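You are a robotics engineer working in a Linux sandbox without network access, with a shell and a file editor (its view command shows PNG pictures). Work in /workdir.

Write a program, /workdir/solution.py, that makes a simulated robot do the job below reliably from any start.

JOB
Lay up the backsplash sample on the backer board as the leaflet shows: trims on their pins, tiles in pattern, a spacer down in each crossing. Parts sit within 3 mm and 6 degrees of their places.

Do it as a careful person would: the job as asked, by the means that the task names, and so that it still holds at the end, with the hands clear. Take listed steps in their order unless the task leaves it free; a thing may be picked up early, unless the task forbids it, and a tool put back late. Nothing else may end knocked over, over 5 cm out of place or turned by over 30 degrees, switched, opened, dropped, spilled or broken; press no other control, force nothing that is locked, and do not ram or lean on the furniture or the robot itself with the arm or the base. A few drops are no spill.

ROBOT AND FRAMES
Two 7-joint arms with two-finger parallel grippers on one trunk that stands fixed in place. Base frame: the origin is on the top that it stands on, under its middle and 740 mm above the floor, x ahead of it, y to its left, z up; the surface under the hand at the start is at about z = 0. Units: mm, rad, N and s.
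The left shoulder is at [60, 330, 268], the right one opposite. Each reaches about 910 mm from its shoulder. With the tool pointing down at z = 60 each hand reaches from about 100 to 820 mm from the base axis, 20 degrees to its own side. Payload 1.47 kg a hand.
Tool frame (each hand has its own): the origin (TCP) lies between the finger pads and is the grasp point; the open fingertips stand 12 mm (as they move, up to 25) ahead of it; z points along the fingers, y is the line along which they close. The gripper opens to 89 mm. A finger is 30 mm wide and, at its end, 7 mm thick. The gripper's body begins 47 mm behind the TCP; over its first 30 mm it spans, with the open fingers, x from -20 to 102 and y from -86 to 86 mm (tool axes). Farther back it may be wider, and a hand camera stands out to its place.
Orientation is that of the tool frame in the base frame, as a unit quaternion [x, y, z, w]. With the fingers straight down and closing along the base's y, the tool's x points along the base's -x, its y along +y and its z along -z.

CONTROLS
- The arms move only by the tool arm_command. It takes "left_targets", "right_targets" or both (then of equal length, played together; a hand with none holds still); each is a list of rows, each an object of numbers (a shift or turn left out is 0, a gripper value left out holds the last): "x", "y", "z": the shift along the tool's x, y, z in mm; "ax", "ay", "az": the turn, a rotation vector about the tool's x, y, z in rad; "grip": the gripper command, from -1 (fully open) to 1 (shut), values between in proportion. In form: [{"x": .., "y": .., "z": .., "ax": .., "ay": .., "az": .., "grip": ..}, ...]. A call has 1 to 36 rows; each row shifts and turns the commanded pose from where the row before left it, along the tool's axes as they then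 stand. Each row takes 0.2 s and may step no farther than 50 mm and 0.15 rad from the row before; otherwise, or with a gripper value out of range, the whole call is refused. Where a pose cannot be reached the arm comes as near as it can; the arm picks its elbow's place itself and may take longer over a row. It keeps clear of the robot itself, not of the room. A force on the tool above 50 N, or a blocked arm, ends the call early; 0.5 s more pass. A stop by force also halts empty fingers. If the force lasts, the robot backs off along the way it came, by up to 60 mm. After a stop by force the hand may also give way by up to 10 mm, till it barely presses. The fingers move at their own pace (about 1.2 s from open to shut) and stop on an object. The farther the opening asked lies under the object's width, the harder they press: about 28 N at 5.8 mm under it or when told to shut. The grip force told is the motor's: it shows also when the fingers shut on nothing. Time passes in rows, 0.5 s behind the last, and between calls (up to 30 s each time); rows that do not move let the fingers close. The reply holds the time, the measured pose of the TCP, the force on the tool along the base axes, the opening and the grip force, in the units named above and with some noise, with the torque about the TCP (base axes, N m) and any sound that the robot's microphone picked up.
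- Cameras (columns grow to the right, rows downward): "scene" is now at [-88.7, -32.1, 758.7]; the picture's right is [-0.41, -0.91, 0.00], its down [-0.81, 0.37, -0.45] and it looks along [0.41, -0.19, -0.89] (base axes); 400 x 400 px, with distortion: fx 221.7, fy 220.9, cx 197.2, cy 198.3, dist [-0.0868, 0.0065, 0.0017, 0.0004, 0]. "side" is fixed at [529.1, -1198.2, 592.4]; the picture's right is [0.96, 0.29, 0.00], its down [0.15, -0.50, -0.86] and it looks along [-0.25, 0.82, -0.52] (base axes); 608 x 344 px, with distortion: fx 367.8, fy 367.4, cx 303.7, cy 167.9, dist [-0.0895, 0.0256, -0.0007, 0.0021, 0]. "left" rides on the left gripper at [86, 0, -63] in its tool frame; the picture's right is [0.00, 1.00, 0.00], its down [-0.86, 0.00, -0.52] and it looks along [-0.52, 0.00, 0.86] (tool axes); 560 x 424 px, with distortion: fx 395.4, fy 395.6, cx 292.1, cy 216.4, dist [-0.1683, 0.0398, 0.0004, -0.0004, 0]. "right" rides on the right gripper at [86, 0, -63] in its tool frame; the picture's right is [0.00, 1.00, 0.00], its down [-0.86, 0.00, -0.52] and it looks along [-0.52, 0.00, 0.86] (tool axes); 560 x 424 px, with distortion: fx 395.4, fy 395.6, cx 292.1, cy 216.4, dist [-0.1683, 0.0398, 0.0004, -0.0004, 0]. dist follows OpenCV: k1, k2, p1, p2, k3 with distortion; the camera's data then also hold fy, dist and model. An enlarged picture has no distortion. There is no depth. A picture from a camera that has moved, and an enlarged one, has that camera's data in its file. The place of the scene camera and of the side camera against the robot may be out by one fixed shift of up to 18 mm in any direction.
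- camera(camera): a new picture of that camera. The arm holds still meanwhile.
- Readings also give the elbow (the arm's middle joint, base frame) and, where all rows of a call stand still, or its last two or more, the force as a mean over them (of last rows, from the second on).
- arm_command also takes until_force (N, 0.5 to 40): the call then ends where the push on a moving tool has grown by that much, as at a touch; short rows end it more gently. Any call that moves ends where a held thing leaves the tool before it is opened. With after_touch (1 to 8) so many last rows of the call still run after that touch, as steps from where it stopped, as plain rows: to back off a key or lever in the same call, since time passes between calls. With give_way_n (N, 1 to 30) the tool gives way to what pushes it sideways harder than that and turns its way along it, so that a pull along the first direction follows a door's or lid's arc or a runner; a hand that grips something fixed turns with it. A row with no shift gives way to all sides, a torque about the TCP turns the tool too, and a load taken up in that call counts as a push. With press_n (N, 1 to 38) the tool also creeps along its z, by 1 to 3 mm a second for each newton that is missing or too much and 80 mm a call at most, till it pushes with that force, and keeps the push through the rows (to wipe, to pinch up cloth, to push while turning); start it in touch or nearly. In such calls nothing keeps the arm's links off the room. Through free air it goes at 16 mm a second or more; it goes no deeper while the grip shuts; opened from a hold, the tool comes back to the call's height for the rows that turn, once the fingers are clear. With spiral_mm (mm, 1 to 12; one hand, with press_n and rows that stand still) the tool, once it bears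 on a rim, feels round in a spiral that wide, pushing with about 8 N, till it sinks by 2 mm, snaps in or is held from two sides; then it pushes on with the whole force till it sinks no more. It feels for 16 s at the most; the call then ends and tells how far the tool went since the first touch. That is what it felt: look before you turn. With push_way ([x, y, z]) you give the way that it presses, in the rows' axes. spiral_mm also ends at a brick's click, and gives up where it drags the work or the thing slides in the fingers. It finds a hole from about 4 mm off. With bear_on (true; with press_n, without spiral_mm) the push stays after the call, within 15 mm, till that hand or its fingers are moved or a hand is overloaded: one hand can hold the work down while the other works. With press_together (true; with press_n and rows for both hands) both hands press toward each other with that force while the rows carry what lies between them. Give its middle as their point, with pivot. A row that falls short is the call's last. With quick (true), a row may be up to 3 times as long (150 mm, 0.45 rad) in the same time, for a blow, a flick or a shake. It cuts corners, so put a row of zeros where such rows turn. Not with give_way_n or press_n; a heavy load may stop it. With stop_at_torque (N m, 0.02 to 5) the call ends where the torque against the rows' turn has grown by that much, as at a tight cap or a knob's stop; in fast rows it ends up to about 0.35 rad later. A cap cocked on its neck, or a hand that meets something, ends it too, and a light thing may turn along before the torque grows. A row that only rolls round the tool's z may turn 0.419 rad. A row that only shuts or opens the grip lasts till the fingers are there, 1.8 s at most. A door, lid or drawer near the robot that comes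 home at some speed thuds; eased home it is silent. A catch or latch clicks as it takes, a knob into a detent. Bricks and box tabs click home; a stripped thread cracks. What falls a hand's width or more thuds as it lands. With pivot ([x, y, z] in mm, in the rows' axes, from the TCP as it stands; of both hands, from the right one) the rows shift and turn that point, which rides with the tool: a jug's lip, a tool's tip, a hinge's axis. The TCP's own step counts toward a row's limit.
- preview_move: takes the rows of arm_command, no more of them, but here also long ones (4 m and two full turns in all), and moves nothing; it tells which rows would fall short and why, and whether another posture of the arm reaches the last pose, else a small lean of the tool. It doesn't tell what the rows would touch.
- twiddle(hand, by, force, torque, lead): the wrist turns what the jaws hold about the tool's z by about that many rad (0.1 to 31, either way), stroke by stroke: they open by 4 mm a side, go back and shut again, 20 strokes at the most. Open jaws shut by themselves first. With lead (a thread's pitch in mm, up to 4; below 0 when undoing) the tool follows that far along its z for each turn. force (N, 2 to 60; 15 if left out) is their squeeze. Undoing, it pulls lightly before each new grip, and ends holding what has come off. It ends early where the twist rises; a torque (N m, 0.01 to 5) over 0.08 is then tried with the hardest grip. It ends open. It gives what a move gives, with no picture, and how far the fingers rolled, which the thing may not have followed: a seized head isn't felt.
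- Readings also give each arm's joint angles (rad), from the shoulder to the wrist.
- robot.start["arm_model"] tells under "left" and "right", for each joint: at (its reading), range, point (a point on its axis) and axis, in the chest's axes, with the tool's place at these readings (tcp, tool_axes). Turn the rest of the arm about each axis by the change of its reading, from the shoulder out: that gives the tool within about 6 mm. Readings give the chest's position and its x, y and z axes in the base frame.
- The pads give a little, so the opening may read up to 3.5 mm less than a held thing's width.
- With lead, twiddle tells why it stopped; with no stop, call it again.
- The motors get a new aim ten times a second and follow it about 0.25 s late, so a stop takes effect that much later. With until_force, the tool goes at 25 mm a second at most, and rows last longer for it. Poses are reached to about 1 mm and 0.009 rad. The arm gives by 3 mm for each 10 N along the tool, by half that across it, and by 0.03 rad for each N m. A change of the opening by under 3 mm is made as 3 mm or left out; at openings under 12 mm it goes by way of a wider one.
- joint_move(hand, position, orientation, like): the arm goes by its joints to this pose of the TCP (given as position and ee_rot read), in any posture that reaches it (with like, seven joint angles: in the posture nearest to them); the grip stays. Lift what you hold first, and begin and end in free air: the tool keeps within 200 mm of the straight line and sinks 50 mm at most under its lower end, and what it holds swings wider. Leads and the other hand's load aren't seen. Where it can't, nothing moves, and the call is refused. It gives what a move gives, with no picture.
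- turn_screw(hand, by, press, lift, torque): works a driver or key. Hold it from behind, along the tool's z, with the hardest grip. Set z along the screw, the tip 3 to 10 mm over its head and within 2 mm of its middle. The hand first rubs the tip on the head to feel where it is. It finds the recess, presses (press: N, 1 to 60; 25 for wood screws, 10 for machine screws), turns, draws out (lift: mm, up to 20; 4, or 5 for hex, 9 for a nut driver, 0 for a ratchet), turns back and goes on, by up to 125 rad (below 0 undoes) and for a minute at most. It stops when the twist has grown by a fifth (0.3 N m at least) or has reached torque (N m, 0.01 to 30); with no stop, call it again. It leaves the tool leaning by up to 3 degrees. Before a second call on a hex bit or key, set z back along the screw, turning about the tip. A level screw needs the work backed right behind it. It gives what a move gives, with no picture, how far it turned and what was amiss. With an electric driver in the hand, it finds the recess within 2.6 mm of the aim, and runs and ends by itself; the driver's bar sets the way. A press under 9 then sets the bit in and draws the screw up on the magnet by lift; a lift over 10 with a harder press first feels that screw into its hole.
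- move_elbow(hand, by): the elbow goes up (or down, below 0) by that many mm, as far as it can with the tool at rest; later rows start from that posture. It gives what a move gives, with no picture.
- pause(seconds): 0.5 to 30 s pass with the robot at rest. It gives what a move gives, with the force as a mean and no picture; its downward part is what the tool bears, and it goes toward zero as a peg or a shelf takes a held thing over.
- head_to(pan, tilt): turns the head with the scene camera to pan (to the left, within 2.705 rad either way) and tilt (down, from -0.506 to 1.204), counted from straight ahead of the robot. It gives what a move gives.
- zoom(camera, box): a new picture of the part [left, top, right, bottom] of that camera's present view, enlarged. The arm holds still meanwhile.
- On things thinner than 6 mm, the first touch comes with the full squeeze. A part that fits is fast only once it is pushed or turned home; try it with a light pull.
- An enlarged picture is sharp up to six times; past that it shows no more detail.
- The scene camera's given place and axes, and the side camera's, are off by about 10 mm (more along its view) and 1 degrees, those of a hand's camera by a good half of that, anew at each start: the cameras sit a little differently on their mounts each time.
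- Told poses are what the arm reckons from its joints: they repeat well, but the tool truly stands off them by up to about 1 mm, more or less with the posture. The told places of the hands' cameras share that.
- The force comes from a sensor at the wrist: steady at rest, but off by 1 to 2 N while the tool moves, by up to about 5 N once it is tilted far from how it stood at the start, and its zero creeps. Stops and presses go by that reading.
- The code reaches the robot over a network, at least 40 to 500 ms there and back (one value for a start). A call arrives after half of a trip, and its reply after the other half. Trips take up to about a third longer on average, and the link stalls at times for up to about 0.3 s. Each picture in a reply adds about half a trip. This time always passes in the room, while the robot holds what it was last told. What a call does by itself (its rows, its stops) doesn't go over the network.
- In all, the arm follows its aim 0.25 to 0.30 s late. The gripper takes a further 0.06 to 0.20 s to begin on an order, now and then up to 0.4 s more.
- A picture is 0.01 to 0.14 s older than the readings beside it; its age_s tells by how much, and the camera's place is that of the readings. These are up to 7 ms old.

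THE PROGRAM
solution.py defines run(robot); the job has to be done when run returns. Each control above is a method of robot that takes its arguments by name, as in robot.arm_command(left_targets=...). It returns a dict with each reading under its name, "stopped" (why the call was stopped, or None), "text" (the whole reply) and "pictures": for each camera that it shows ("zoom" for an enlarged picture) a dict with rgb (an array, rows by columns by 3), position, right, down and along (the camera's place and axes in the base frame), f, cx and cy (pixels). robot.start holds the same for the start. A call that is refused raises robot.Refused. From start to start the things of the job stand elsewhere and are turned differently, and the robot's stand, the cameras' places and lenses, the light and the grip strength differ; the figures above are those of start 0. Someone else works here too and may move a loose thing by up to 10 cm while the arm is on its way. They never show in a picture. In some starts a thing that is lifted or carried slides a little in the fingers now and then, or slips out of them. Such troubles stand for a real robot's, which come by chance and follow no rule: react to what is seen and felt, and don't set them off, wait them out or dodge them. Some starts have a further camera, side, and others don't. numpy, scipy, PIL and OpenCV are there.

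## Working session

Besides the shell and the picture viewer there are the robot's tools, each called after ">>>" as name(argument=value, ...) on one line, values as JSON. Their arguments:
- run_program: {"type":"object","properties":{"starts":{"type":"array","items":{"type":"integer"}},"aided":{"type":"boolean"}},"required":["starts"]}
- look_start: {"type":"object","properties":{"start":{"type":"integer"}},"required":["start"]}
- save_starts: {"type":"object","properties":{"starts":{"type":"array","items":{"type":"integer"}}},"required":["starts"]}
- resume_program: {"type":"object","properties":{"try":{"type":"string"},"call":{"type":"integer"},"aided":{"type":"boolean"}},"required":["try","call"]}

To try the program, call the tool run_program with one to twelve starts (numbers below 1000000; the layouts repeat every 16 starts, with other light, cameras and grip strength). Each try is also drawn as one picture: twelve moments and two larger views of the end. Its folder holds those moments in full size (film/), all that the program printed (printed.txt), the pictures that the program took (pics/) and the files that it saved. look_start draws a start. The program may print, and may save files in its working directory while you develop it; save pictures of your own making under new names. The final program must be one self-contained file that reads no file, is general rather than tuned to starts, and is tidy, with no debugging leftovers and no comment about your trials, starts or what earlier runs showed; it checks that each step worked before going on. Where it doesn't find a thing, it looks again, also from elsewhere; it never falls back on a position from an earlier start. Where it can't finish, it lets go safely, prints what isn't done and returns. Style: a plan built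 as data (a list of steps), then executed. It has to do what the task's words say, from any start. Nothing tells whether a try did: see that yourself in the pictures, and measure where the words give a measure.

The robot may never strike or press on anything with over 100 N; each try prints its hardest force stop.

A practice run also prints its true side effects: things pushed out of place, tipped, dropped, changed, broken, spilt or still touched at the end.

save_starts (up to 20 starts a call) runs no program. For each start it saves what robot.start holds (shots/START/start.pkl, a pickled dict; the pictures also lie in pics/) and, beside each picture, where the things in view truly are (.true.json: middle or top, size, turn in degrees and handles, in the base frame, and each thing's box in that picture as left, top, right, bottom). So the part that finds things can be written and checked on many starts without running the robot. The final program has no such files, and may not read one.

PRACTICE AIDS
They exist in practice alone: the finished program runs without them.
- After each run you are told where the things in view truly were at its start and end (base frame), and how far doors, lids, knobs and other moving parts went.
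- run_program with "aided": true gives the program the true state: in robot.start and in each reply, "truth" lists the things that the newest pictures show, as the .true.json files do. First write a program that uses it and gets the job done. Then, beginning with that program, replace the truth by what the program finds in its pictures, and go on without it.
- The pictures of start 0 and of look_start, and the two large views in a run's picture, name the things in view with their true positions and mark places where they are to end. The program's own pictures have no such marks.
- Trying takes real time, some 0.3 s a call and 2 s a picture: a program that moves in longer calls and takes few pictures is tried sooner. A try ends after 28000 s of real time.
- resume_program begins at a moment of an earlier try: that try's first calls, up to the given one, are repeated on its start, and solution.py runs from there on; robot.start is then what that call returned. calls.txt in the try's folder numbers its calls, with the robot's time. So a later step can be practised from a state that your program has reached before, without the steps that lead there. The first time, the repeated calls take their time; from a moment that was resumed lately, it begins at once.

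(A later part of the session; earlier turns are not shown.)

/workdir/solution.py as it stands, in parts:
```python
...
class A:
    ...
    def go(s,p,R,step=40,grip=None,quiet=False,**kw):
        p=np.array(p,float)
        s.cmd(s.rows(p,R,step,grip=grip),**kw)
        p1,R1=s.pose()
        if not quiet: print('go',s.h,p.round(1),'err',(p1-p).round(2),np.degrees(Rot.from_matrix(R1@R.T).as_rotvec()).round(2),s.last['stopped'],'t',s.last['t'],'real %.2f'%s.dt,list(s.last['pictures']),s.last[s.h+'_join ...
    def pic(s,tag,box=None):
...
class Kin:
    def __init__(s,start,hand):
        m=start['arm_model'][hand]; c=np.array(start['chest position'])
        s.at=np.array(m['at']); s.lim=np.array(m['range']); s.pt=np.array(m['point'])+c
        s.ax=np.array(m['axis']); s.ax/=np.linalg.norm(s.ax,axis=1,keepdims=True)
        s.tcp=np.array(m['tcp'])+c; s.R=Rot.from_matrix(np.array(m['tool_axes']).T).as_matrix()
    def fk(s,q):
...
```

```bash
mkdir -p /workdir/src && cd /workdir/src && cat > p1_geometry.py <<'E'
"""Lay up the backsplash sample: two trims, twelve tiles and six spacers on the backer board.

The hand cameras find the board, the leaflet (an obstacle) and the loose parts, and are calibrated
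on the board's own lines.  PLAN is then worked off step by step.  Every part is lined up with the
board in one picture, set down by touch and looked at again before the next step begins.

Units are mm and rad.  Poses are 4 x 4 matrices, in the base frame unless said otherwise.
"""
import copy
import itertools
from dataclasses import dataclass, field

import cv2
import numpy as np
from scipy.ndimage import gaussian_filter1d
from scipy.spatial import ConvexHull
from scipy.spatial.transform import Rotation

# ------------------------------------------------------------------------------------ geometry

PI = np.pi
FINGERS_DOWN = np.diag([1.0, -1.0, -1.0, 1.0])


def pose(x=0.0, y=0.0, z=0.0, yaw=0.0):
    c, s = np.cos(yaw), np.sin(yaw)
    return np.array([[c, -s, 0, x], [s, c, 0, y], [0, 0, 1, z], [0, 0, 0, 1.0]])


def twist(change):
    """The pose given by a shift and a rotation vector."""
    result = np.eye(4)
    result[:3, :3] = cv2.Rodrigues(np.array(change[3:], float))[0]
    result[:3, 3] = change[:3]
    return result


def untwist(frame):
    return np.concatenate([frame[:3, 3], cv2.Rodrigues(frame[:3, :3])[0].ravel()])


def frame_of(position, axes):
    result = np.eye(4)
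    result[:3, :3] = Rotation.from_matrix(np.transpose(axes)).as_matrix()
    result[:3, 3] = position
    return result


def inverse(frame):
    return np.linalg.inv(frame)


def apply(frame, points):
    return np.asarray(points, float) @ frame[:3, :3].T + frame[:3, 3]


def heading(frame):
    return np.arctan2(frame[1, 0], frame[0, 0])


def level(frame):
    return pose(*frame[:3, 3], heading(frame))


def raised(frame, by):
    return pose(z=by) @ frame


def at_height(frame, z):
    return raised(frame, z - frame[2, 3])


def wrap(angle, period=2 * PI):
    return (angle + period / 2) % period - period / 2


def norm(vectors):
    return np.linalg.norm(vectors, axis=-1)


def unit(vectors):
    return vectors / np.maximum(norm(vectors), 1e-9)[..., None]


def apart(a, b):
    """The level distance between two poses."""
    return norm(a[:2, 3] - b[:2, 3])


def between(a, b, step, turn):
    """Poses on the straight way from a to b, the last being b, at most step and turn apart."""
    change = untwist(inverse(a) @ b)
    count = int(np.ceil(max(norm(change[:3]) / step, norm(change[3:]) / turn, 1e-6)))
    return [a @ twist(change * k / count) for k in range(1, count + 1)]


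def lattice(xs, ys, zs):
    return np.array(list(itertools.product(xs, ys, zs)), float)


class Solid:
    """A convex body."""

    def __init__(self, corners):
        self.hull = ConvexHull(corners)
        self.planes = np.unique(self.hull.equations.round(5), axis=0)
        self.middle = (self.hull.max_bound + self.hull.min_bound) / 2
        self.half = (self.hull.max_bound - self.hull.min_bound) / 2
        self.frame = np.eye(4)

    def at(self, frame):
        moved = copy.copy(self)
        moved.frame = frame @ self.frame
        return moved

    def distance(self, points):
        """How far the points lie from the body's bounding box."""
        local = apply(inverse(self.frame), points) - self.middle
        return norm(np.maximum(np.abs(local) - self.half, 0))

    def hides(self, eye, points, grow=-0.3, depth=1.0):
        """Which rays from the eye meet the body before depth times the way to their point."""
        back = inverse(self.frame)
        eye = apply(back, eye)
        rate = (apply(back, points) - eye) @ self.planes[:, :3].T
        room = grow - self.planes[:, 3] - self.planes[:, :3] @ eye
        cut = room / np.where(rate == 0, 1e-9, rate)
        enter = np.where(rate < 0, cut, 0).max(axis=-1)
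        leave = np.where(rate >= 0, cut, np.inf).min(axis=-1)
        return (enter < leave) & (enter < depth) & (leave > 0)


def block(*layers):
    """A body about the z axis from layers of (half length, half width, z)."""
    return Solid(np.vstack([lattice((-x, x), (-y, y), (z,)) for x, y, z in layers]))


def box(half_length, half_width, bottom, top):
    return block((half_length, half_width, bottom), (half_length, half_width, top))


def drum(*layers):
    """A round body about the z axis from layers of (radius, z)."""
    angles = np.arange(32) * PI / 16
    return Solid([(r * np.cos(a), r * np.sin(a), z) for r, z in layers for a in angles])


# A sketch is an array of marks by which a thing is recognised.  Each mark holds a point, the way
# its edge runs, the normals of the two faces that meet there, and a tint: weights on the logarithms
# of red, green and blue whose sum falls by about one across the edge, from the thing outward.

def stroke(a, b, normals, tint, step):
    a, b = np.array(a, float), np.array(b, float)
    count = max(1, round(norm(b - a) / step))
    return np.array([[a + (b - a) * (k + 0.5) / count, unit(b - a), *normals, tint]
                     for k in range(count)])


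def drawn_line(a, b, tint, step):
    return stroke(a, b, ((0, 0, 1), (0, 0, -1)), tint, step)


def placed_sketch(frame, sketch):
    moved = sketch.copy()
    moved[:, :4] = sketch[:, :4] @ frame[:3, :3].T
    moved[:, 0] += frame[:3, 3]
    return moved


def outline(solid, tint, step):
    hull, strokes = solid.hull, []
    for face, neighbours in enumerate(hull.neighbors):
        for corner, other in enumerate(neighbours):
            normals = hull.equations[[face, other], :3]
            if face < other and normals[0] @ normals[1] < 0.999:
                a, b = hull.points[np.delete(hull.simplices[face], corner)]
                strokes.append(stroke(a, b, normals, tint, step))
    return placed_sketch(solid.frame, np.concatenate(strokes))


def rim_probes(half_length, half_width, inside, outside, step):
    """Pairs of points just inside and just outside a rectangle."""
    pairs = []
    for sign in (-1, 1):
        for x in np.linspace(inside - half_length, half_length - inside, round(2 * half_length / step)):
            pairs.append([(x, sign * (half_width - inside)), (x, sign * (half_width + outside))])
        for y in np.linspace(inside - half_width, half_width - inside, max(3, round(2 * half_width / step))):
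            pairs.append([(sign * (half_length - inside), y), (sign * (half_length + outside), y)])
    return np.array(pairs)


E
cat > p2_things.py <<'E'
# -------------------------------------------------------------------------- the things and the plan

@dataclass(eq=False)
class Kind:
    """A sort of part.  Its frame lies in the middle of its underside, x along its length."""
    name: str
    body: Solid
    sketch: np.ndarray
    tint: np.ndarray
    hue: tuple                  # ranges of log(red / green) and log(green / blue) against grey
    width: float                # between the finger pads
    tip_height: float           # of the fingertips over its underside, when it is held
    probes: np.ndarray = None
    lumps: tuple = ()           # bodies of one colour that merge into one outline
    symmetry: float = PI

    @property
    def height(self):
        return 2 * self.body.half[2]


def tile_kind(name, width, tint, hue):
    half, tint = width / 2, np.array(tint)
    glaze = block((52, half, 6.5), (52, half, 8.2), (51.2, half - 0.8, 9))
    return Kind(name, box(52, half, 0, 9), outline(glaze, tint, 3), tint, hue, width, 2,
                rim_probes(52, half, 3, 5, 9))


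def trim_kind():
    body, tint = box(98, 8, 0, 12), np.array([0, 3.0, -3.0])
    holes = [outline(drum((4, 11.9), (4, 12)).at(pose(x)), (-0.6, -0.6, 0), 1) for x in (-70, 70)]
    return Kind("trim", body, np.concatenate([outline(body, tint, 3), *holes]), tint,
                ((0.0, 0.45), (0.39, 2.0)), 16, 2.4, rim_probes(98, 8, 3, 13, 11))


def spacer_kind():
    blade, tint = block((11, 0.75, 0), (11, 1.5, 2.3), (11, 1.5, 9)), np.array([1.4, -1.4, 0])
    lumps = (blade, blade.at(pose(yaw=PI / 2)), drum((11, 9), (11, 10.5)),
             drum((7, 10), (7, 26.6), (5.6, 28)))
    sketch = np.concatenate([outline(lump, tint, 1) for lump in lumps])
    return Kind("spacer", box(11, 11, 0, 28), sketch, tint, ((0.55, 3.0), (-0.4, 0.4)), 14, 11.6,
                lumps=lumps, symmetry=PI / 2)


GREEN = tile_kind("green tile", 50, (-3.5, 3.5, 0), ((-0.7, -0.11), (0.03, 0.45)))
WHITE = tile_kind("white tile", 50, (0, 0, 2.2), ((-0.08, 0.07), (-0.1, 0.1)))
LINER = tile_kind("blue liner", 34, (-1.8, 0, 1.8), ((-1.5, -0.04), (-1.2, -0.14)))
TRIM = trim_kind()
SPACER = spacer_kind()
KINDS = (GREEN, WHITE, LINER, TRIM, SPACER)

# The board's frame lies on the table under its middle, x along the batten and y away from it.
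BOARD_TOP = 12.0
SLAB = block((185, 115, 0), (185, 115, 11), (184, 114, BOARD_TOP))
BATTEN = block((160, 9, 11), (160, 9, 18), (159.2, 8.2, 19)).at(pose(y=-104))
NOT_WOOD = np.array([-2.8, 0, 2.8])
INK = np.array([-4.0, -4.0, -4.0])
BOARD_SKETCH = np.concatenate(
    [outline(SLAB, NOT_WOOD, 6), outline(BATTEN, -NOT_WOOD, 6)]
    + [drawn_line((-157, y, BOARD_TOP), (157, y, BOARD_TOP), INK, 4) for y in (-43, 11, 49, 103)]
    + [drawn_line((x, -88, BOARD_TOP), (x, 104, BOARD_TOP), INK, 4) for x in (-54, 54)])
BOARD_PROBES = np.array(
    [pair for pair in rim_probes(185, 115, 6, 14, 20) if pair[1, 1] > -115]
    + [[(x, -88), (x, -104)] for x in range(-150, 151, 20)]
    + [[(s * 174, y), (s * 146, y)] for s in (-1, 1) for y in (-101, -104, -107, -110)])

# The leaflet is a card that leans back on a foot; its frame lies in the middle of its lower edge.
CARD = box(212, 152, -6, 0).at(twist([0, 75, 130, PI / 3, 0, 0]))
CARD_FOOT = box(212, 50, 0, 165).at(pose(y=150))
LEAFLET_SHAPE = Solid(np.vstack([lattice((-222, 222), (-8, 205), (-1,)), lattice((-222, 222), (145, 160), (272,))]))
LEAFLET_PROBES = np.array(
    [[(x, 7), (x, -7)] for x in range(-200, 201, 20)]
    + [[(s * 202, y), (s * 222, y)] for s in (-1, 1) for y in (3, 6, 9, 12)])

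JOINT = 4.0


@dataclass(frozen=True)
class Step:
    """One part and its place on the board."""
    name: str
    kind: Kind
    x: float
    y: float
    yaw: float = 0.0
    lead: float = 0.0           # a tile is set down this far out, for the finger, and pushed home

    @property
    def place(self):
        return pose(self.x, self.y, BOARD_TOP, self.yaw)


def row(number, y, kinds, lead):
    places = zip(("left", "middle", "right"), (-108.2, 0, 108.2), kinds)
    return [Step(f"row {number}, {side} {kind.name}", kind, x, y, lead=lead) for side, x, kind in places]


PLAN = [
    Step("left trim", TRIM, -169.4, 3, PI / 2),
    Step("right trim", TRIM, 169.4, 3, PI / 2),
    *row(1, -69.8, (WHITE, GREEN, WHITE), lead=12),
    *row(2, -15.7, (GREEN, WHITE, GREEN), lead=12 - JOINT),
    *row(3, 30.4, (LINER, LINER, LINER), lead=12 - JOINT),
    *row(4, 76.5, (WHITE, GREEN, WHITE), lead=12 - JOINT),
    *[Step(f"{side} spacer over row {number}", SPACER, x, y)
      for number, y in ((1, -42.7), (2, 11.3), (3, 49.4)) for side, x in (("left", -54), ("right", 54))],
]


@dataclass(eq=False)
class Part:
    kind: Kind
    at: np.ndarray
    seen_from: float = 0.0      # the camera's distance when it was measured

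    @property
    def solid(self):
        return self.kind.body.at(self.at)


class Setback(Exception):
    """Something did not go as meant; the step may be tried again."""


E
cat > p3_vision.py <<'E'
# -------------------------------------------------------------------------------------- vision

def spread(x, y, z, roll, pitch, yaw):
    """How far a guessed pose may be out, in mm and degrees."""
    return np.array([x, y, z, *np.radians([roll, pitch, yaw])])


def settle(errors, spreads, scale):
    """Robust least squares for changes that are expected to be within spreads of zero."""
    change = np.zeros(len(spreads))
    steps = np.eye(len(spreads)) * 1e-3
    for _ in range(4):
        now = errors(change * spreads)
        slope = np.array([errors((change + step) * spreads) - now for step in steps]).T * 1e3
        move = np.zeros(len(spreads))
        for _ in range(4):
            weighted = slope.T / (1 + ((now + slope @ move) / scale) ** 2) ** 2
            move = -np.linalg.solve(weighted @ slope + np.eye(len(spreads)), weighted @ now + change)
        change += move
        if np.abs(slope @ move).max(initial=0) < 0.5:
            break
    return change * spreads


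@dataclass
class Match:
    """The marks of a sketch that were found in a picture."""
    points: np.ndarray
    pixels: np.ndarray
    normals: np.ndarray
    in_view: int


@dataclass
class Fit:
    at: np.ndarray
    match: Match
    hits: int

    @property
    def support(self):
        return self.hits / max(self.match.in_view, 1)


class Picture:
    """A hand camera's picture, with what is needed to measure in it."""

    def __init__(self, shot, arm):
        self.arm = arm
        self.rgb = shot["rgb"]
        self.told = frame_of(shot["position"], [shot["right"], shot["down"], shot["along"]])
        self.focal = np.array([shot["f"], shot.get("fy", shot["f"])])
        self.centre = np.array([shot["cx"], shot["cy"]])
        self.lens = shot.get("dist", np.zeros(5))
        self.tool = arm.tool
        self.fingers = [finger.at(arm.tool) for finger in finger_shapes(arm.opening)]
        self.logs = np.log(self.rgb.astype(np.float32) + 3)

    @property
    def camera(self):
        return self.told @ self.arm.mount

    @property
    def eye(self):
        return self.camera[:3, 3]

    def pixels(self, points, camera=None):
        local = apply(inverse(self.camera if camera is None else camera), points)
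        depth = np.maximum(local[..., 2], 1e-3)
        x, y = np.clip(local[..., 0] / depth, -1.3, 1.3), np.clip(local[..., 1] / depth, -1.3, 1.3)
        k1, k2, p1, p2, k3 = self.lens
        r2 = x * x + y * y
        gain = 1 + r2 * (k1 + r2 * (k2 + r2 * k3))
        bent = [x * gain + 2 * p1 * x * y + p2 * (r2 + 2 * x * x),
                y * gain + 2 * p2 * x * y + p1 * (r2 + 2 * y * y)]
        return np.stack(bent, axis=-1) * self.focal + self.centre

    def shows(self, points, solids=()):
        pixels, eye = self.pixels(points), self.eye
        shown = ((pixels > 4) & (pixels < np.array(self.rgb.shape[1::-1]) - 5)).all(axis=-1)
        for solid in (*self.fingers, *solids):
            shown[shown] = ~solid.hides(eye, points[shown])
        return shown

    def sample(self, pixels):
        pixels = pixels.astype(np.float32)
        return cv2.remap(self.logs, pixels[..., 0], pixels[..., 1], cv2.INTER_LINEAR,
                         borderMode=cv2.BORDER_REPLICATE)

    def tones(self, points):
        """The logarithms of the colours at the points, counted from the board's grey."""
        return self.sample(self.pixels(points)[None])[0] - self.arm.grey

    def match(self, sketch, at, reach, solids, lumps):
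        """Look for the sketch's visible marks within reach of where they are expected."""
        marks, eye = placed_sketch(at, sketch), self.eye
        facing = np.einsum("nfk,nk->nf", marks[:, 2:4], eye - marks[:, 0]) > 0
        keep = facing[:, 0] != facing[:, 1]
        keep[keep] = self.shows(marks[keep, 0], solids)
        for lump in lumps:
            keep[keep] = ~lump.at(at).hides(eye, marks[keep, 0], -0.1, np.inf)
        if not keep.any():
            return Match(np.zeros((0, 3)), np.zeros((0, 2)), np.zeros((0, 2)), 0)
        points, ways, first, second, tints = marks[keep].transpose(1, 0, 2)
        is_line = norm(first + second) < 1e-6
        outward = unit(np.cross(ways, points - eye))
        outward *= np.where(((first + second) * outward).sum(axis=1) < 0, -1, 1)[:, None]
        pixels = self.pixels(points)
        along = unit(self.pixels(points + 0.1 * ways) - pixels)
        normals = along[:, ::-1] * (-1, 1)
        per_mm = ((self.pixels(points + 0.1 * outward) - pixels) * normals).sum(axis=1) * 10
        normals *= np.sign(per_mm)[:, None]
        reaches = np.clip(reach * np.abs(per_mm), 1.5, 40)
        offsets = np.arange(-np.ceil(reaches.max()) - 4, np.ceil(reaches.max()) + 4.1, 0.5)
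        across = pixels[:, None] + normals[:, None] * offsets[:, None]
        slide = along[:, None] * np.where(is_line, 1.6, 0.5)[:, None, None]
        colours = np.mean([self.sample(across + k * slide) for k in range(-2, 3)], axis=0)
        profiles = np.einsum("nsk,nk->ns", colours, tints)
        response = np.where(is_line[:, None], -gaussian_filter1d(profiles, 2.2, order=2) * 20,
                            -gaussian_filter1d(profiles, 2.0, order=1) * 7)
        before, peak, after = response[:, :-2], response[:, 1:-1], response[:, 2:]
        distance = np.abs(offsets[1:-1]) / reaches[:, None]
        merit = np.minimum(peak, 1.2) * (1 - 0.4 * distance)
        merit *= (peak > 0.28) & (peak >= before) & (peak > after) & (distance <= 1)
        rows = np.flatnonzero(merit.max(axis=1) > 0)
        best = rows, merit[rows].argmax(axis=1)
        fine = 0.25 * (before[best] - after[best]) / (before[best] - 2 * peak[best] + after[best])
        found = pixels[rows] + normals[rows] * (offsets[1:-1][best[1]] + fine)[:, None]
        return Match(sketch[keep, 0][rows], found, normals[rows], len(points))

    def errors(self, match, at, camera=None):
        return ((self.pixels(apply(at, match.points), camera) - match.pixels) * match.normals).sum(axis=1)

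    def fit(self, sketch, guess, spreads, reach, solids=(), lumps=(), pivot=None):
        """The pose near the guess at which the sketch agrees best with the picture.

        The spreads hold in the axes of the pivot, which is the thing's own frame if left out.
        """
        pivot = guess if pivot is None else pivot
        rest = inverse(pivot) @ guess
        per_mm = self.focal[0] / norm(guess[:3, 3] - self.eye)
        at = guess
        for width in (reach, reach / 2, reach / 4, 1.0):
            match = self.match(sketch, at, max(width, 1.0), solids, lumps)
            change = settle(lambda c: self.errors(match, pivot @ twist(c) @ rest),
                            spreads, max(1.2, width * per_mm))
            at = pivot @ twist(change) @ rest
        return Fit(at, match, int((np.abs(self.errors(match, at)) < max(1.0, 0.4 * per_mm)).sum()))

    def fit_part(self, kind, guesses, spreads, reach, solids=()):
        fits = [self.fit(kind.sketch, guess, spreads, reach, solids, kind.lumps) for guess in guesses]
        return max(fits, key=lambda fit: 2 * fit.hits - fit.match.in_view)


def has_hue(tones, hue):
    (least_red, most_red), (least_yellow, most_yellow) = hue
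    red, yellow = tones[..., 0] - tones[..., 1], tones[..., 1] - tones[..., 2]
    return (red > least_red) & (red < most_red) & (yellow > least_yellow) & (yellow < most_yellow)


class TopView:
    """A picture as seen from straight above, on the plane z, in cells of the given size."""

    def __init__(self, picture, z, cell, solids):
        eye, way = picture.eye, picture.camera[:3, 2]
        half = 1.15 * (eye[2] - z)
        middle = eye + way * (z - eye[2]) / way[2]
        steps = np.arange(-half, half, cell)
        self.cell = cell
        self.points = middle + np.stack(np.meshgrid(steps, steps, [0.0], indexing="ij"), axis=-1)[:, :, 0]
        self.valid = picture.shows(self.points, solids)
        self.tones = cv2.GaussianBlur(picture.sample(picture.pixels(self.points)), (0, 0), 0.8)
        self.tones -= picture.arm.grey

    def scan(self, probes, tint, seeds, yaws, least):
        """Poses, best first, at which the tint falls between the probes' points, with their scores."""
        margin = int(norm(probes).max() / self.cell) + 2
        values = np.pad(np.where(self.valid, self.tones @ tint, np.nan), margin, constant_values=np.nan)
        stride, values = values.shape[1], values.ravel().astype(np.float32)
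        cells = np.argwhere(seeds)
        cells = cells[cells.sum(axis=1) % 2 == 0]
        if not len(cells):
            return []
        starts = ((cells + margin) @ (stride, 1))[:, None]
        scores = []
        for yaw in yaws:
            offsets = np.rint(probes @ pose(yaw=yaw)[:2, :2].T / self.cell).astype(int) @ (stride, 1)
            fall = np.clip(values[starts + offsets[:, 0]] - values[starts + offsets[:, 1]], 0, 1)
            scores.append(np.where(np.isnan(fall), 0.15, fall).mean(axis=1))
        best_yaw, scores = np.argmax(scores, axis=0), np.max(scores, axis=0)
        points, found = self.points[cells[:, 0], cells[:, 1]], []
        while scores.max() > least:
            best = scores.argmax()
            at = pose(*points[best, :2], 0, yaws[best_yaw[best]])
            found.append((at, scores[best]))
            scores[(np.abs(apply(inverse(at), points)[:, :2]) < np.abs(probes).max(axis=(0, 1))).all(axis=1)] = 0
        return found

    def guesses(self, kind):
        """Rough poses of the parts of a kind."""
        coloured = (has_hue(self.tones, kind.hue) & self.valid).astype(np.uint8)
        if kind.probes is not None:
            window = round(30 / self.cell)
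            seeds = cv2.blur(coloured.astype(np.float32), (window, window)) > 0.3
            yaws = np.arange(0, PI, 3.6 / kind.body.half[0])
            return [at for at, _ in self.scan(kind.probes, kind.tint, seeds, yaws, 0.52)]
        count, labels = cv2.connectedComponents(coloured)
        blobs = [self.points[labels == label] for label in range(1, count)]
        return [pose(*blob.mean(axis=0)[:2]) for blob in blobs if 180 < len(blob) * self.cell ** 2 < 2200]


E
cat > p4_arm.py <<'E'
# ---------------------------------------------------------------------------------------- arms

WIDEST = 88.9
FINGER_THICKNESS = 7.7
UPRIGHT_WRIST = 0.0
WRISTS = {UPRIGHT_WRIST: (205, 735), 2.6: (112, 560), -2.6: (112, 560)}     # fifth joint: reach
HEAD_POST = (box(65, 48, 0, 125).at(pose(-28)), box(70, 55, 0, 860).at(pose(-70)))


def fingertip(opening):
    """How far the fingertips stand ahead of the TCP."""
    return np.interp(opening, (0, 15, 33, 50, 67, 89), (24.6, 25.6, 25.3, 23.5, 20, 13))


def finger_shapes(opening):
    """The two fingers in the tool's frame, a little larger than they are."""
    tip = fingertip(opening)
    layers = ((12, 10, tip + 1.5), (17, 17, tip - 14), (17, 32, -47))
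    return [Solid(np.vstack([lattice((-x, x), side * (opening / 2 + np.array([-1.2, y])), (z,))
                             for x, y, z in layers])) for side in (-1, 1)]


def hand_balls(opening):
    """Balls (x, y, z, radius) in the tool's frame that fill the gripper and its camera."""
    tip, y = fingertip(opening), opening / 2
    finger = [(x, y + 4, tip - 4, 4) for x in (-9, -3, 3, 9)]
    finger += [(x, y + 7, tip - 24, 9) for x in (-7, 7)]
    finger += [(0, y + 13, tip - 48, 19), (0, y + 18, -62, 24), (0, 22, -105, 38)]
    body = [(86, 0, -68, 23), (55, 0, -90, 28), (0, 0, -150, 42), (0, 0, -195, 42), (0, 0, -247, 48)]
    return np.array([(x, side * y, z, r) for x, y, z, r in finger for side in (-1, 1)] + body)


class Arm:
    """One arm: its kinematics, its latest readings and its moves."""

    def __init__(self, robot, side):
        self.robot, self.side = robot, side
        model = robot.start["arm_model"][side]
        chest = frame_of(robot.start["chest position"], robot.start["chest axes"])
        self.zero, self.limits = np.array(model["at"]), np.array(model["range"])
        self.pivots = apply(chest, model["point"])
        self.axes = unit(np.array(model["axis"]) @ chest[:3, :3].T)
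        self.tool_at_zero = chest @ frame_of(model["tcp"], model["tool_axes"])
        self.screws = np.zeros((7, 4, 4))
        self.screws[:, :3, :3] = np.cross(np.eye(3), self.axes[:, None])
        self.screws[:, :3, 3] = np.cross(self.pivots, self.axes)
        self.base = self.pivots[0, :2]
        self.sense = np.sign(self.axes[0, 2])
        self.column = np.array([(*self.base, z, 52) for z in range(30, 280, 40)])
        self.column_shape = drum((70, -1), (66, 40), (62, 330)).at(pose(*self.base))
        self.mount = np.eye(4)                          # the camera's true place from its told one
        self.grey = np.log([118, 110, 98])              # the board as this camera shows it
        self.board = None                               # the board as this arm reckons it
        self.read(robot.start)
        self.aim = self.tool

    # Kinematics.

    def links(self, angles):
        turn = (np.asarray(angles) - self.zero)[..., None, None]
        frames = np.eye(4) + np.sin(turn) * self.screws + (1 - np.cos(turn)) * (self.screws @ self.screws)
        for k in range(1, 7):
            frames[..., k, :, :] = frames[..., k - 1, :, :] @ frames[..., k, :, :]
        return frames

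    def joint_places(self, frames):
        return np.einsum("...kij,kj->...ki", frames[..., :3, :3], self.pivots) + frames[..., :3, 3]

    def tool_at(self, angles):
        return self.links(angles)[..., 6, :, :] @ self.tool_at_zero

    def solve(self, goal, angles, still=()):
        """The nearest joint angles that reach the goal without moving the joints named in still."""
        angles = np.array(angles, float)
        for _ in range(30):
            frames = self.links(angles)
            tool = frames[6] @ self.tool_at_zero
            error = np.concatenate([(goal - tool)[:3, 3] / 300,
                                    cv2.Rodrigues(goal[:3, :3] @ tool[:3, :3].T)[0].ravel()])
            if norm(error) < 1e-3:
                return angles
            axes = np.einsum("kij,kj->ki", frames[:, :3, :3], self.axes)
            slope = np.hstack([np.cross(axes, tool[:3, 3] - self.joint_places(frames)) / 300, axes])
            slope[list(still)] = 0
            move = slope @ np.linalg.solve(slope.T @ slope + 1e-4 * np.eye(6), error)
            angles += move * min(1, 0.4 / np.abs(move).max())
        return None

    def allows(self, angles):
        return angles is not None and (np.abs(angles - self.limits.mean(axis=1))
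                                       < np.ptp(self.limits, axis=1) / 2 - 0.04).all()

    def polar(self, frame):
        x, y = frame[:2, 3] - self.base
        return np.hypot(x, y), np.arctan2(y, x)

    def polar_pose(self, radius, bearing, z, yaw):
        x, y = self.base + radius * np.array([np.cos(bearing), np.sin(bearing)])
        return pose(x, y, z, yaw) @ FINGERS_DOWN

    def posture(self, goal, wrist):
        """Joint angles for the goal with the elbow up and the fifth joint at the given angle."""
        bearing = self.polar(goal)[1]
        roll = wrap(self.sense * (bearing - heading(goal)) + wrist)
        bend = 1.2 if wrist == UPRIGHT_WRIST else -0.5
        angles = self.solve(goal, (self.sense * bearing, 0, 0, 2.0, wrist, bend, roll), still=(4,))
        if angles is not None:
            angles[6] = wrap(angles[6])
        return angles if self.allows(angles) else None

    def track(self, path, angles):
        """The postures that the arm goes through along a path, or None if it cannot."""
        postures = []
        for goal in path:
            angles = self.solve(goal, angles)
            if not self.allows(angles):
                return None
            postures.append(angles)
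        return np.array(postures)

    def paths(self, start, end, angles):
        """Ways for the tool between two poses, swinging round the arm's base where they are long."""
        (r0, b0), (r1, b1) = self.polar(start), self.polar(end)
        roll = wrap(angles[6] + self.sense * (b1 - b0 - heading(end) + heading(start))) - angles[6]
        turn = b1 - b0 - self.sense * roll
        if apart(start, end) < 190 and abs(turn) < 0.8:
            yield between(start, end, 30, 0.14)
            return
        for middle in ((r0 + r1) / 2, r0, r1, 200, 450, 620):
            length = np.hypot(abs(r0 - middle) + abs(r1 - middle), max(r0, r1, middle) * (b1 - b0))
            shares = np.linspace(0, 1, int(max(length / 26, abs(turn) / 0.135)) + 2)[1:-1]
            radii = r0 * (1 - shares) ** 3 + 3 * middle * shares * (1 - shares) + r1 * shares ** 3
            yield [self.polar_pose(radius, b0 + (b1 - b0) * (3 - 2 * share) * share ** 2,
                                   start[2, 3] + (end - start)[2, 3] * share, heading(start) + turn * share)
                   for radius, share in zip(radii, shares)] + [end]

    def link_balls(self, postures):
        """Balls (x, y, z, radius) along the upper arm and the forearm."""
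        frames = self.links(postures)
        places = self.joint_places(frames)
        shoulder, elbow, wrist = places[..., 1, :], places[..., 3, :], places[..., 5, :]
        way = frames[..., 4, :3, :3] @ self.axes[4]
        knee = wrist - way * ((wrist - elbow) * way).sum(axis=-1, keepdims=True)
        centres = [shoulder + (elbow - shoulder) * share for share in (0, 0.25, 0.5, 0.75, 1)]
        centres += [knee + (wrist - knee) * share for share in np.linspace(0, 1, 7)]
        radii = np.broadcast_to(np.repeat([70, 58], (5, 7))[:, None], (*shoulder.shape[:-1], 12, 1))
        return np.concatenate([np.stack(centres, axis=-2), radii], axis=-1)

    # Readings and moves.

    def read(self, reply):
        turn = Rotation.from_quat(reply[f"{self.side}_ee_rot"]).as_matrix()
        self.tool = frame_of(reply[f"{self.side}_position"], turn.T)
        self.angles = np.array(reply[f"{self.side}_joint angles"])
        self.opening = reply[f"{self.side}_width"]
        self.stopped = reply["stopped"]

    def rows(self, path):
        steps = [untwist(inverse(a) @ b) for a, b in zip([self.aim, *path], path)]
        return [dict(zip(("x", "y", "z", "ax", "ay", "az"), map(float, step))) for step in steps]

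    def follow(self, stops, step=42.0, opening=None, **options):
        """Move the tool straight from stop to stop.  Tells whether it got to the last one."""
        path = [self.aim]
        for stop in stops:
            path += between(path[-1], stop, step, 0.145)
        for first in range(1, len(path), 36):
            part = path[first:first + 36]
            rows = self.rows(part)
            if opening is not None:
                rows[0]["grip"] = self.grip_value(opening)
            self.read(self.robot.arm_command(**{f"{self.side}_targets": rows}, **options))
            off = untwist(inverse(part[-1]) @ self.tool)
            if self.stopped or norm(off[:3]) > 3 or norm(off[3:]) > 0.03:
                self.take_up_aim([self.aim, *part])
                return False
            self.aim = part[-1]
        return True

    def take_up_aim(self, path):
        """After a stop, the commanded pose lies on the path as far as the tool got."""
        dense = [goal for a, b in zip(path, path[1:]) for goal in between(a, b, 0.5, 0.005)]
        gaps = [norm(untwist(inverse(goal) @ self.tool) * (1, 1, 1, 100, 100, 100)) for goal in dense]
        self.aim = dense[np.argmin(gaps)] if min(gaps) < 2.5 else self.tool

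    def go(self, *stops, **options):
        if not self.follow(stops, **options):
            raise Setback(f"the {self.side} hand did not get where it was sent")

    def go_exactly(self, goal):
        """Go to the goal, and make up for it if the tool comes to rest beside it."""
        self.go(goal)
        off = self.tool[:2, 3] - goal[:2, 3]
        if norm(off) > 0.6:
            self.aim = pose(*off * 0.7) @ self.aim
            self.go(goal)

    def feel_down(self, by, force):
        """Lower the tool gently till it meets something.  Tells how far short of by it stopped."""
        goal = raised(self.aim, -by)
        path = between(self.aim, raised(goal, 3), 3.5, 1) if by > 4 else []
        self.follow([*path, raised(goal, 1.5), goal], step=3.6, until_force=force)
        return self.tool[2, 3] - goal[2, 3]

    @staticmethod
    def grip_value(opening):
        return float(np.clip(1 - 2 * opening / WIDEST, -1, 1))

    def set_opening(self, opening):
        self.read(self.robot.arm_command(**{f"{self.side}_targets": [{"grip": self.grip_value(opening)}]}))

    def reaches(self, path):
        """Ask the robot whether it can take the tool along a path."""
        picks = np.unique(np.linspace(0, len(path) - 1, 36).round().astype(int))
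        reply = self.robot.preview_move(**{f"{self.side}_targets": self.rows([path[k] for k in picks])})
        return "fall short" not in reply["text"]

    def swing(self, angles, goal):
        """Go by the joints to the goal, in the given posture.  Tells whether that worked."""
        turn = Rotation.from_matrix(goal[:3, :3]).as_quat()
        try:
            self.read(self.robot.joint_move(hand=self.side, position=goal[:3, 3].tolist(),
                                            orientation=turn.tolist(), like=np.asarray(angles).tolist()))
        except self.robot.Refused:
            return False
        arrived = not self.stopped and norm((self.tool - goal)[:3, 3]) < 3
        self.aim = goal if arrived else self.tool
        return arrived and np.abs(self.angles - angles).max() < 0.5

    def picture(self):
        return Picture(self.robot.camera(camera=self.side)["pictures"][self.side], self)


E
cd /workdir; cat > dev/build.py <<'E'
import glob,sys
src=''.join(open(f).read() for f in sorted(glob.glob('/workdir/src/p*.py')))
open('/workdir/main.py','w').write(src)
if len(sys.argv)>1 and sys.argv[1]=='final': open('/workdir/solution.py','w').write(src)
elif len(sys.argv)>1: open('/workdir/solution.py','w').write(src+''.join(open(f'/workdir/dev/{h}.py').read() for h in sys.argv[1:]))
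E
python3 dev/build.py; cat > dev/t_kin.py <<'E'
import sys,pickle,time; sys.path[:0]=['/workdir','/workdir/dev']
from main import *
np.set_printoptions(precision=2,suppress=True,linewidth=200)
class R: start=pickle.load(open('/workdir/shots/0/start.pkl','rb'))
for side in('right','left'):
    a=Arm(R,side); print(untwist(inverse(a.tool)@a.tool_at(a.angles)),a.sense)
    for w in WRISTS:
        for z in (30,100,340):
            ok=[];t=time.time()
            for r in range(100,800,10):
                q=a.posture(a.polar_pose(r,0.3,z,0.3+1.5),w)
                if q is not None: ok.append((r,q))
            print(side,w,z,[r for r,q in ok][::max(1,len(ok)-1)],len(ok),'%.1f ms'%((time.time()-t)/70*1e3),ok[0][1],ok[len(ok)//2][1],ok[-1][1])
E
python3 dev/t_kin.py; grep -m6 -i "jm\|refus" runs/005_start13/printed.txt | cut -c1-250
```

```text
[ 0.07 -0.05 -0.26  0.   -0.    0.  ] 1.0
right 0.0 30 [230, 720] 50 0.6 ms [ 0.3  -0.35  0.    3.09  0.    0.41 -1.5 ] [ 0.3   0.36 -0.    2.21  0.    0.57 -1.5 ] [ 0.3   1.25 -0.    0.64  0.    1.25 -1.5 ]
right 0.0 100 [200, 720] 53 0.5 ms [ 0.3  -0.89  0.    3.11  0.    0.92 -1.5 ] [ 0.3   0.15 -0.    2.25  0.    0.73 -1.5 ] [ 0.3   1.25 -0.    0.44  0.    1.45 -1.5 ]
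right 0.0 340 [100, 640] 55 0.7 ms [ 0.3  -1.31 -0.    2.52  0.    1.93 -1.5 ] [ 0.3  -0.37  0.    2.08  0.    1.42 -1.5 ] [ 0.3   0.82 -0.    0.51  0.    1.81 -1.5 ]
right 2.6 30 [100, 570] 48 1.0 ms [ 1.28 -0.4  -0.62  3.07  2.6  -0.46  2.53] [-0.27  0.48  0.74  2.2   2.6  -0.65  2.19] [ 0.17  1.3   0.54  0.63  2.6  -1.3   1.83]
right 2.6 100 [100, 560] 47 1.1 ms [ 1.38 -0.84 -0.59  3.02  2.6  -0.94  2.65] [-0.66  0.43  1.18  2.21  2.6  -0.84  2.21] [ 0.12  1.14  0.59  0.75  2.6  -1.37  1.86]
right 2.6 340 [250, 410] 17 1.4 ms [ 1.89 -0.73 -0.88  2.05  2.6  -1.61  2.48] [ 2.16 -0.57 -1.29  1.75  2.6  -1.56  2.27] [-0.47  0.56  1.3   1.36  2.6  -1.61  2.1 ]
right -2.6 30 [100, 570] 48 1.0 ms [-0.68 -0.4   0.62  3.07 -2.6  -0.46  0.76] [ 0.87  0.48 -0.74  2.2  -2.6  -0.65  1.09] [ 0.43  1.3  -0.54  0.63 -2.6  -1.3   1.45]
right -2.6 100 [100, 560] 47 1.0 ms [-0.79 -0.84  0.59  3.03 -2.6  -0.94  0.64] [ 1.26  0.43 -1.18  2.21 -2.6  -0.84  1.07] [ 0.48  1.14 -0.59  0.75 -2.6  -1.37  1.42]
right -2.6 340 [250, 410] 17 1.4 ms [-1.29 -0.73  0.88  2.05 -2.6  -1.61  0.8 ] [-1.56 -0.57  1.29  1.75 -2.6  -1.56  1.01] [ 1.07  0.56 -1.3   1.36 -2.6  -1.61  1.18]
[0.09 0.04 0.17 0.   0.   0.  ] -1.0
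left 0.0 30 [230, 720] 50 0.6 ms [-0.3  -0.35 -0.    3.09  0.    0.41  1.5 ] [-0.3   0.36  0.    2.21  0.    0.57  1.5 ] [-0.3   1.25  0.    0.64  0.    1.25  1.5 ]
left 0.0 100 [200, 720] 53 0.5 ms [-0.3  -0.89  0.    3.11  0.    0.92  1.5 ] [-0.3   0.15  0.    2.25  0.    0.73  1.5 ] [-0.3   1.25  0.    0.44  0.    1.45  1.5 ]
left 0.0 340 [100, 640] 55 0.7 ms [-0.3  -1.31  0.    2.52  0.    1.93  1.5 ] [-0.3  -0.37  0.    2.08  0.    1.42  1.5 ] [-0.3   0.82  0.    0.51  0.    1.81  1.5 ]
left 2.6 30 [100, 570] 48 1.0 ms [ 0.68 -0.4  -0.63  3.07  2.6  -0.46 -0.76] [-0.87  0.48  0.74  2.19  2.6  -0.65 -1.09] [-0.43  1.3   0.54  0.62  2.6  -1.3  -1.45]
left 2.6 100 [100, 560] 47 1.0 ms [ 0.79 -0.84 -0.59  3.02  2.6  -0.94 -0.64] [-1.26  0.43  1.18  2.21  2.6  -0.84 -1.07] [-0.47  1.14  0.59  0.74  2.6  -1.37 -1.42]
left 2.6 340 [250, 410] 17 1.4 ms [ 1.29 -0.73 -0.88  2.05  2.6  -1.61 -0.8 ] [ 1.56 -0.57 -1.29  1.75  2.6  -1.56 -1.02] [-1.07  0.56  1.3   1.36  2.6  -1.61 -1.18]
left -2.6 30 [100, 570] 48 1.0 ms [-1.28 -0.4   0.62  3.07 -2.6  -0.46 -2.53] [ 0.27  0.48 -0.74  2.19 -2.6  -0.65 -2.19] [-0.17  1.3  -0.54  0.62 -2.6  -1.3  -1.83]
left -2.6 100 [100, 560] 47 1.0 ms [-1.39 -0.84  0.59  3.03 -2.6  -0.94 -2.65] [ 0.66  0.43 -1.18  2.21 -2.6  -0.84 -2.21] [-0.13  1.14 -0.59  0.74 -2.6  -1.37 -1.86]
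left -2.6 340 [250, 410] 17 1.4 ms [-1.89 -0.73  0.88  2.05 -2.6  -1.61 -2.48] [-2.16 -0.57  1.29  1.75 -2.6  -1.56 -2.27] [ 0.47  0.56 -1.3   1.36 -2.6  -1.61 -2.1 ]
jm right [  60. -610.  120.] err [-0.1  0.3 -0.3] [ 0.32  0.16 -0.16] None t 4.1 real 2.79 want [-1.57 -0.5   0.    2.85 -0.    0.8   0.  ] got [-1.538, -0.501, -0.035, 2.843, -0.026, 0.805, 0.023]
```

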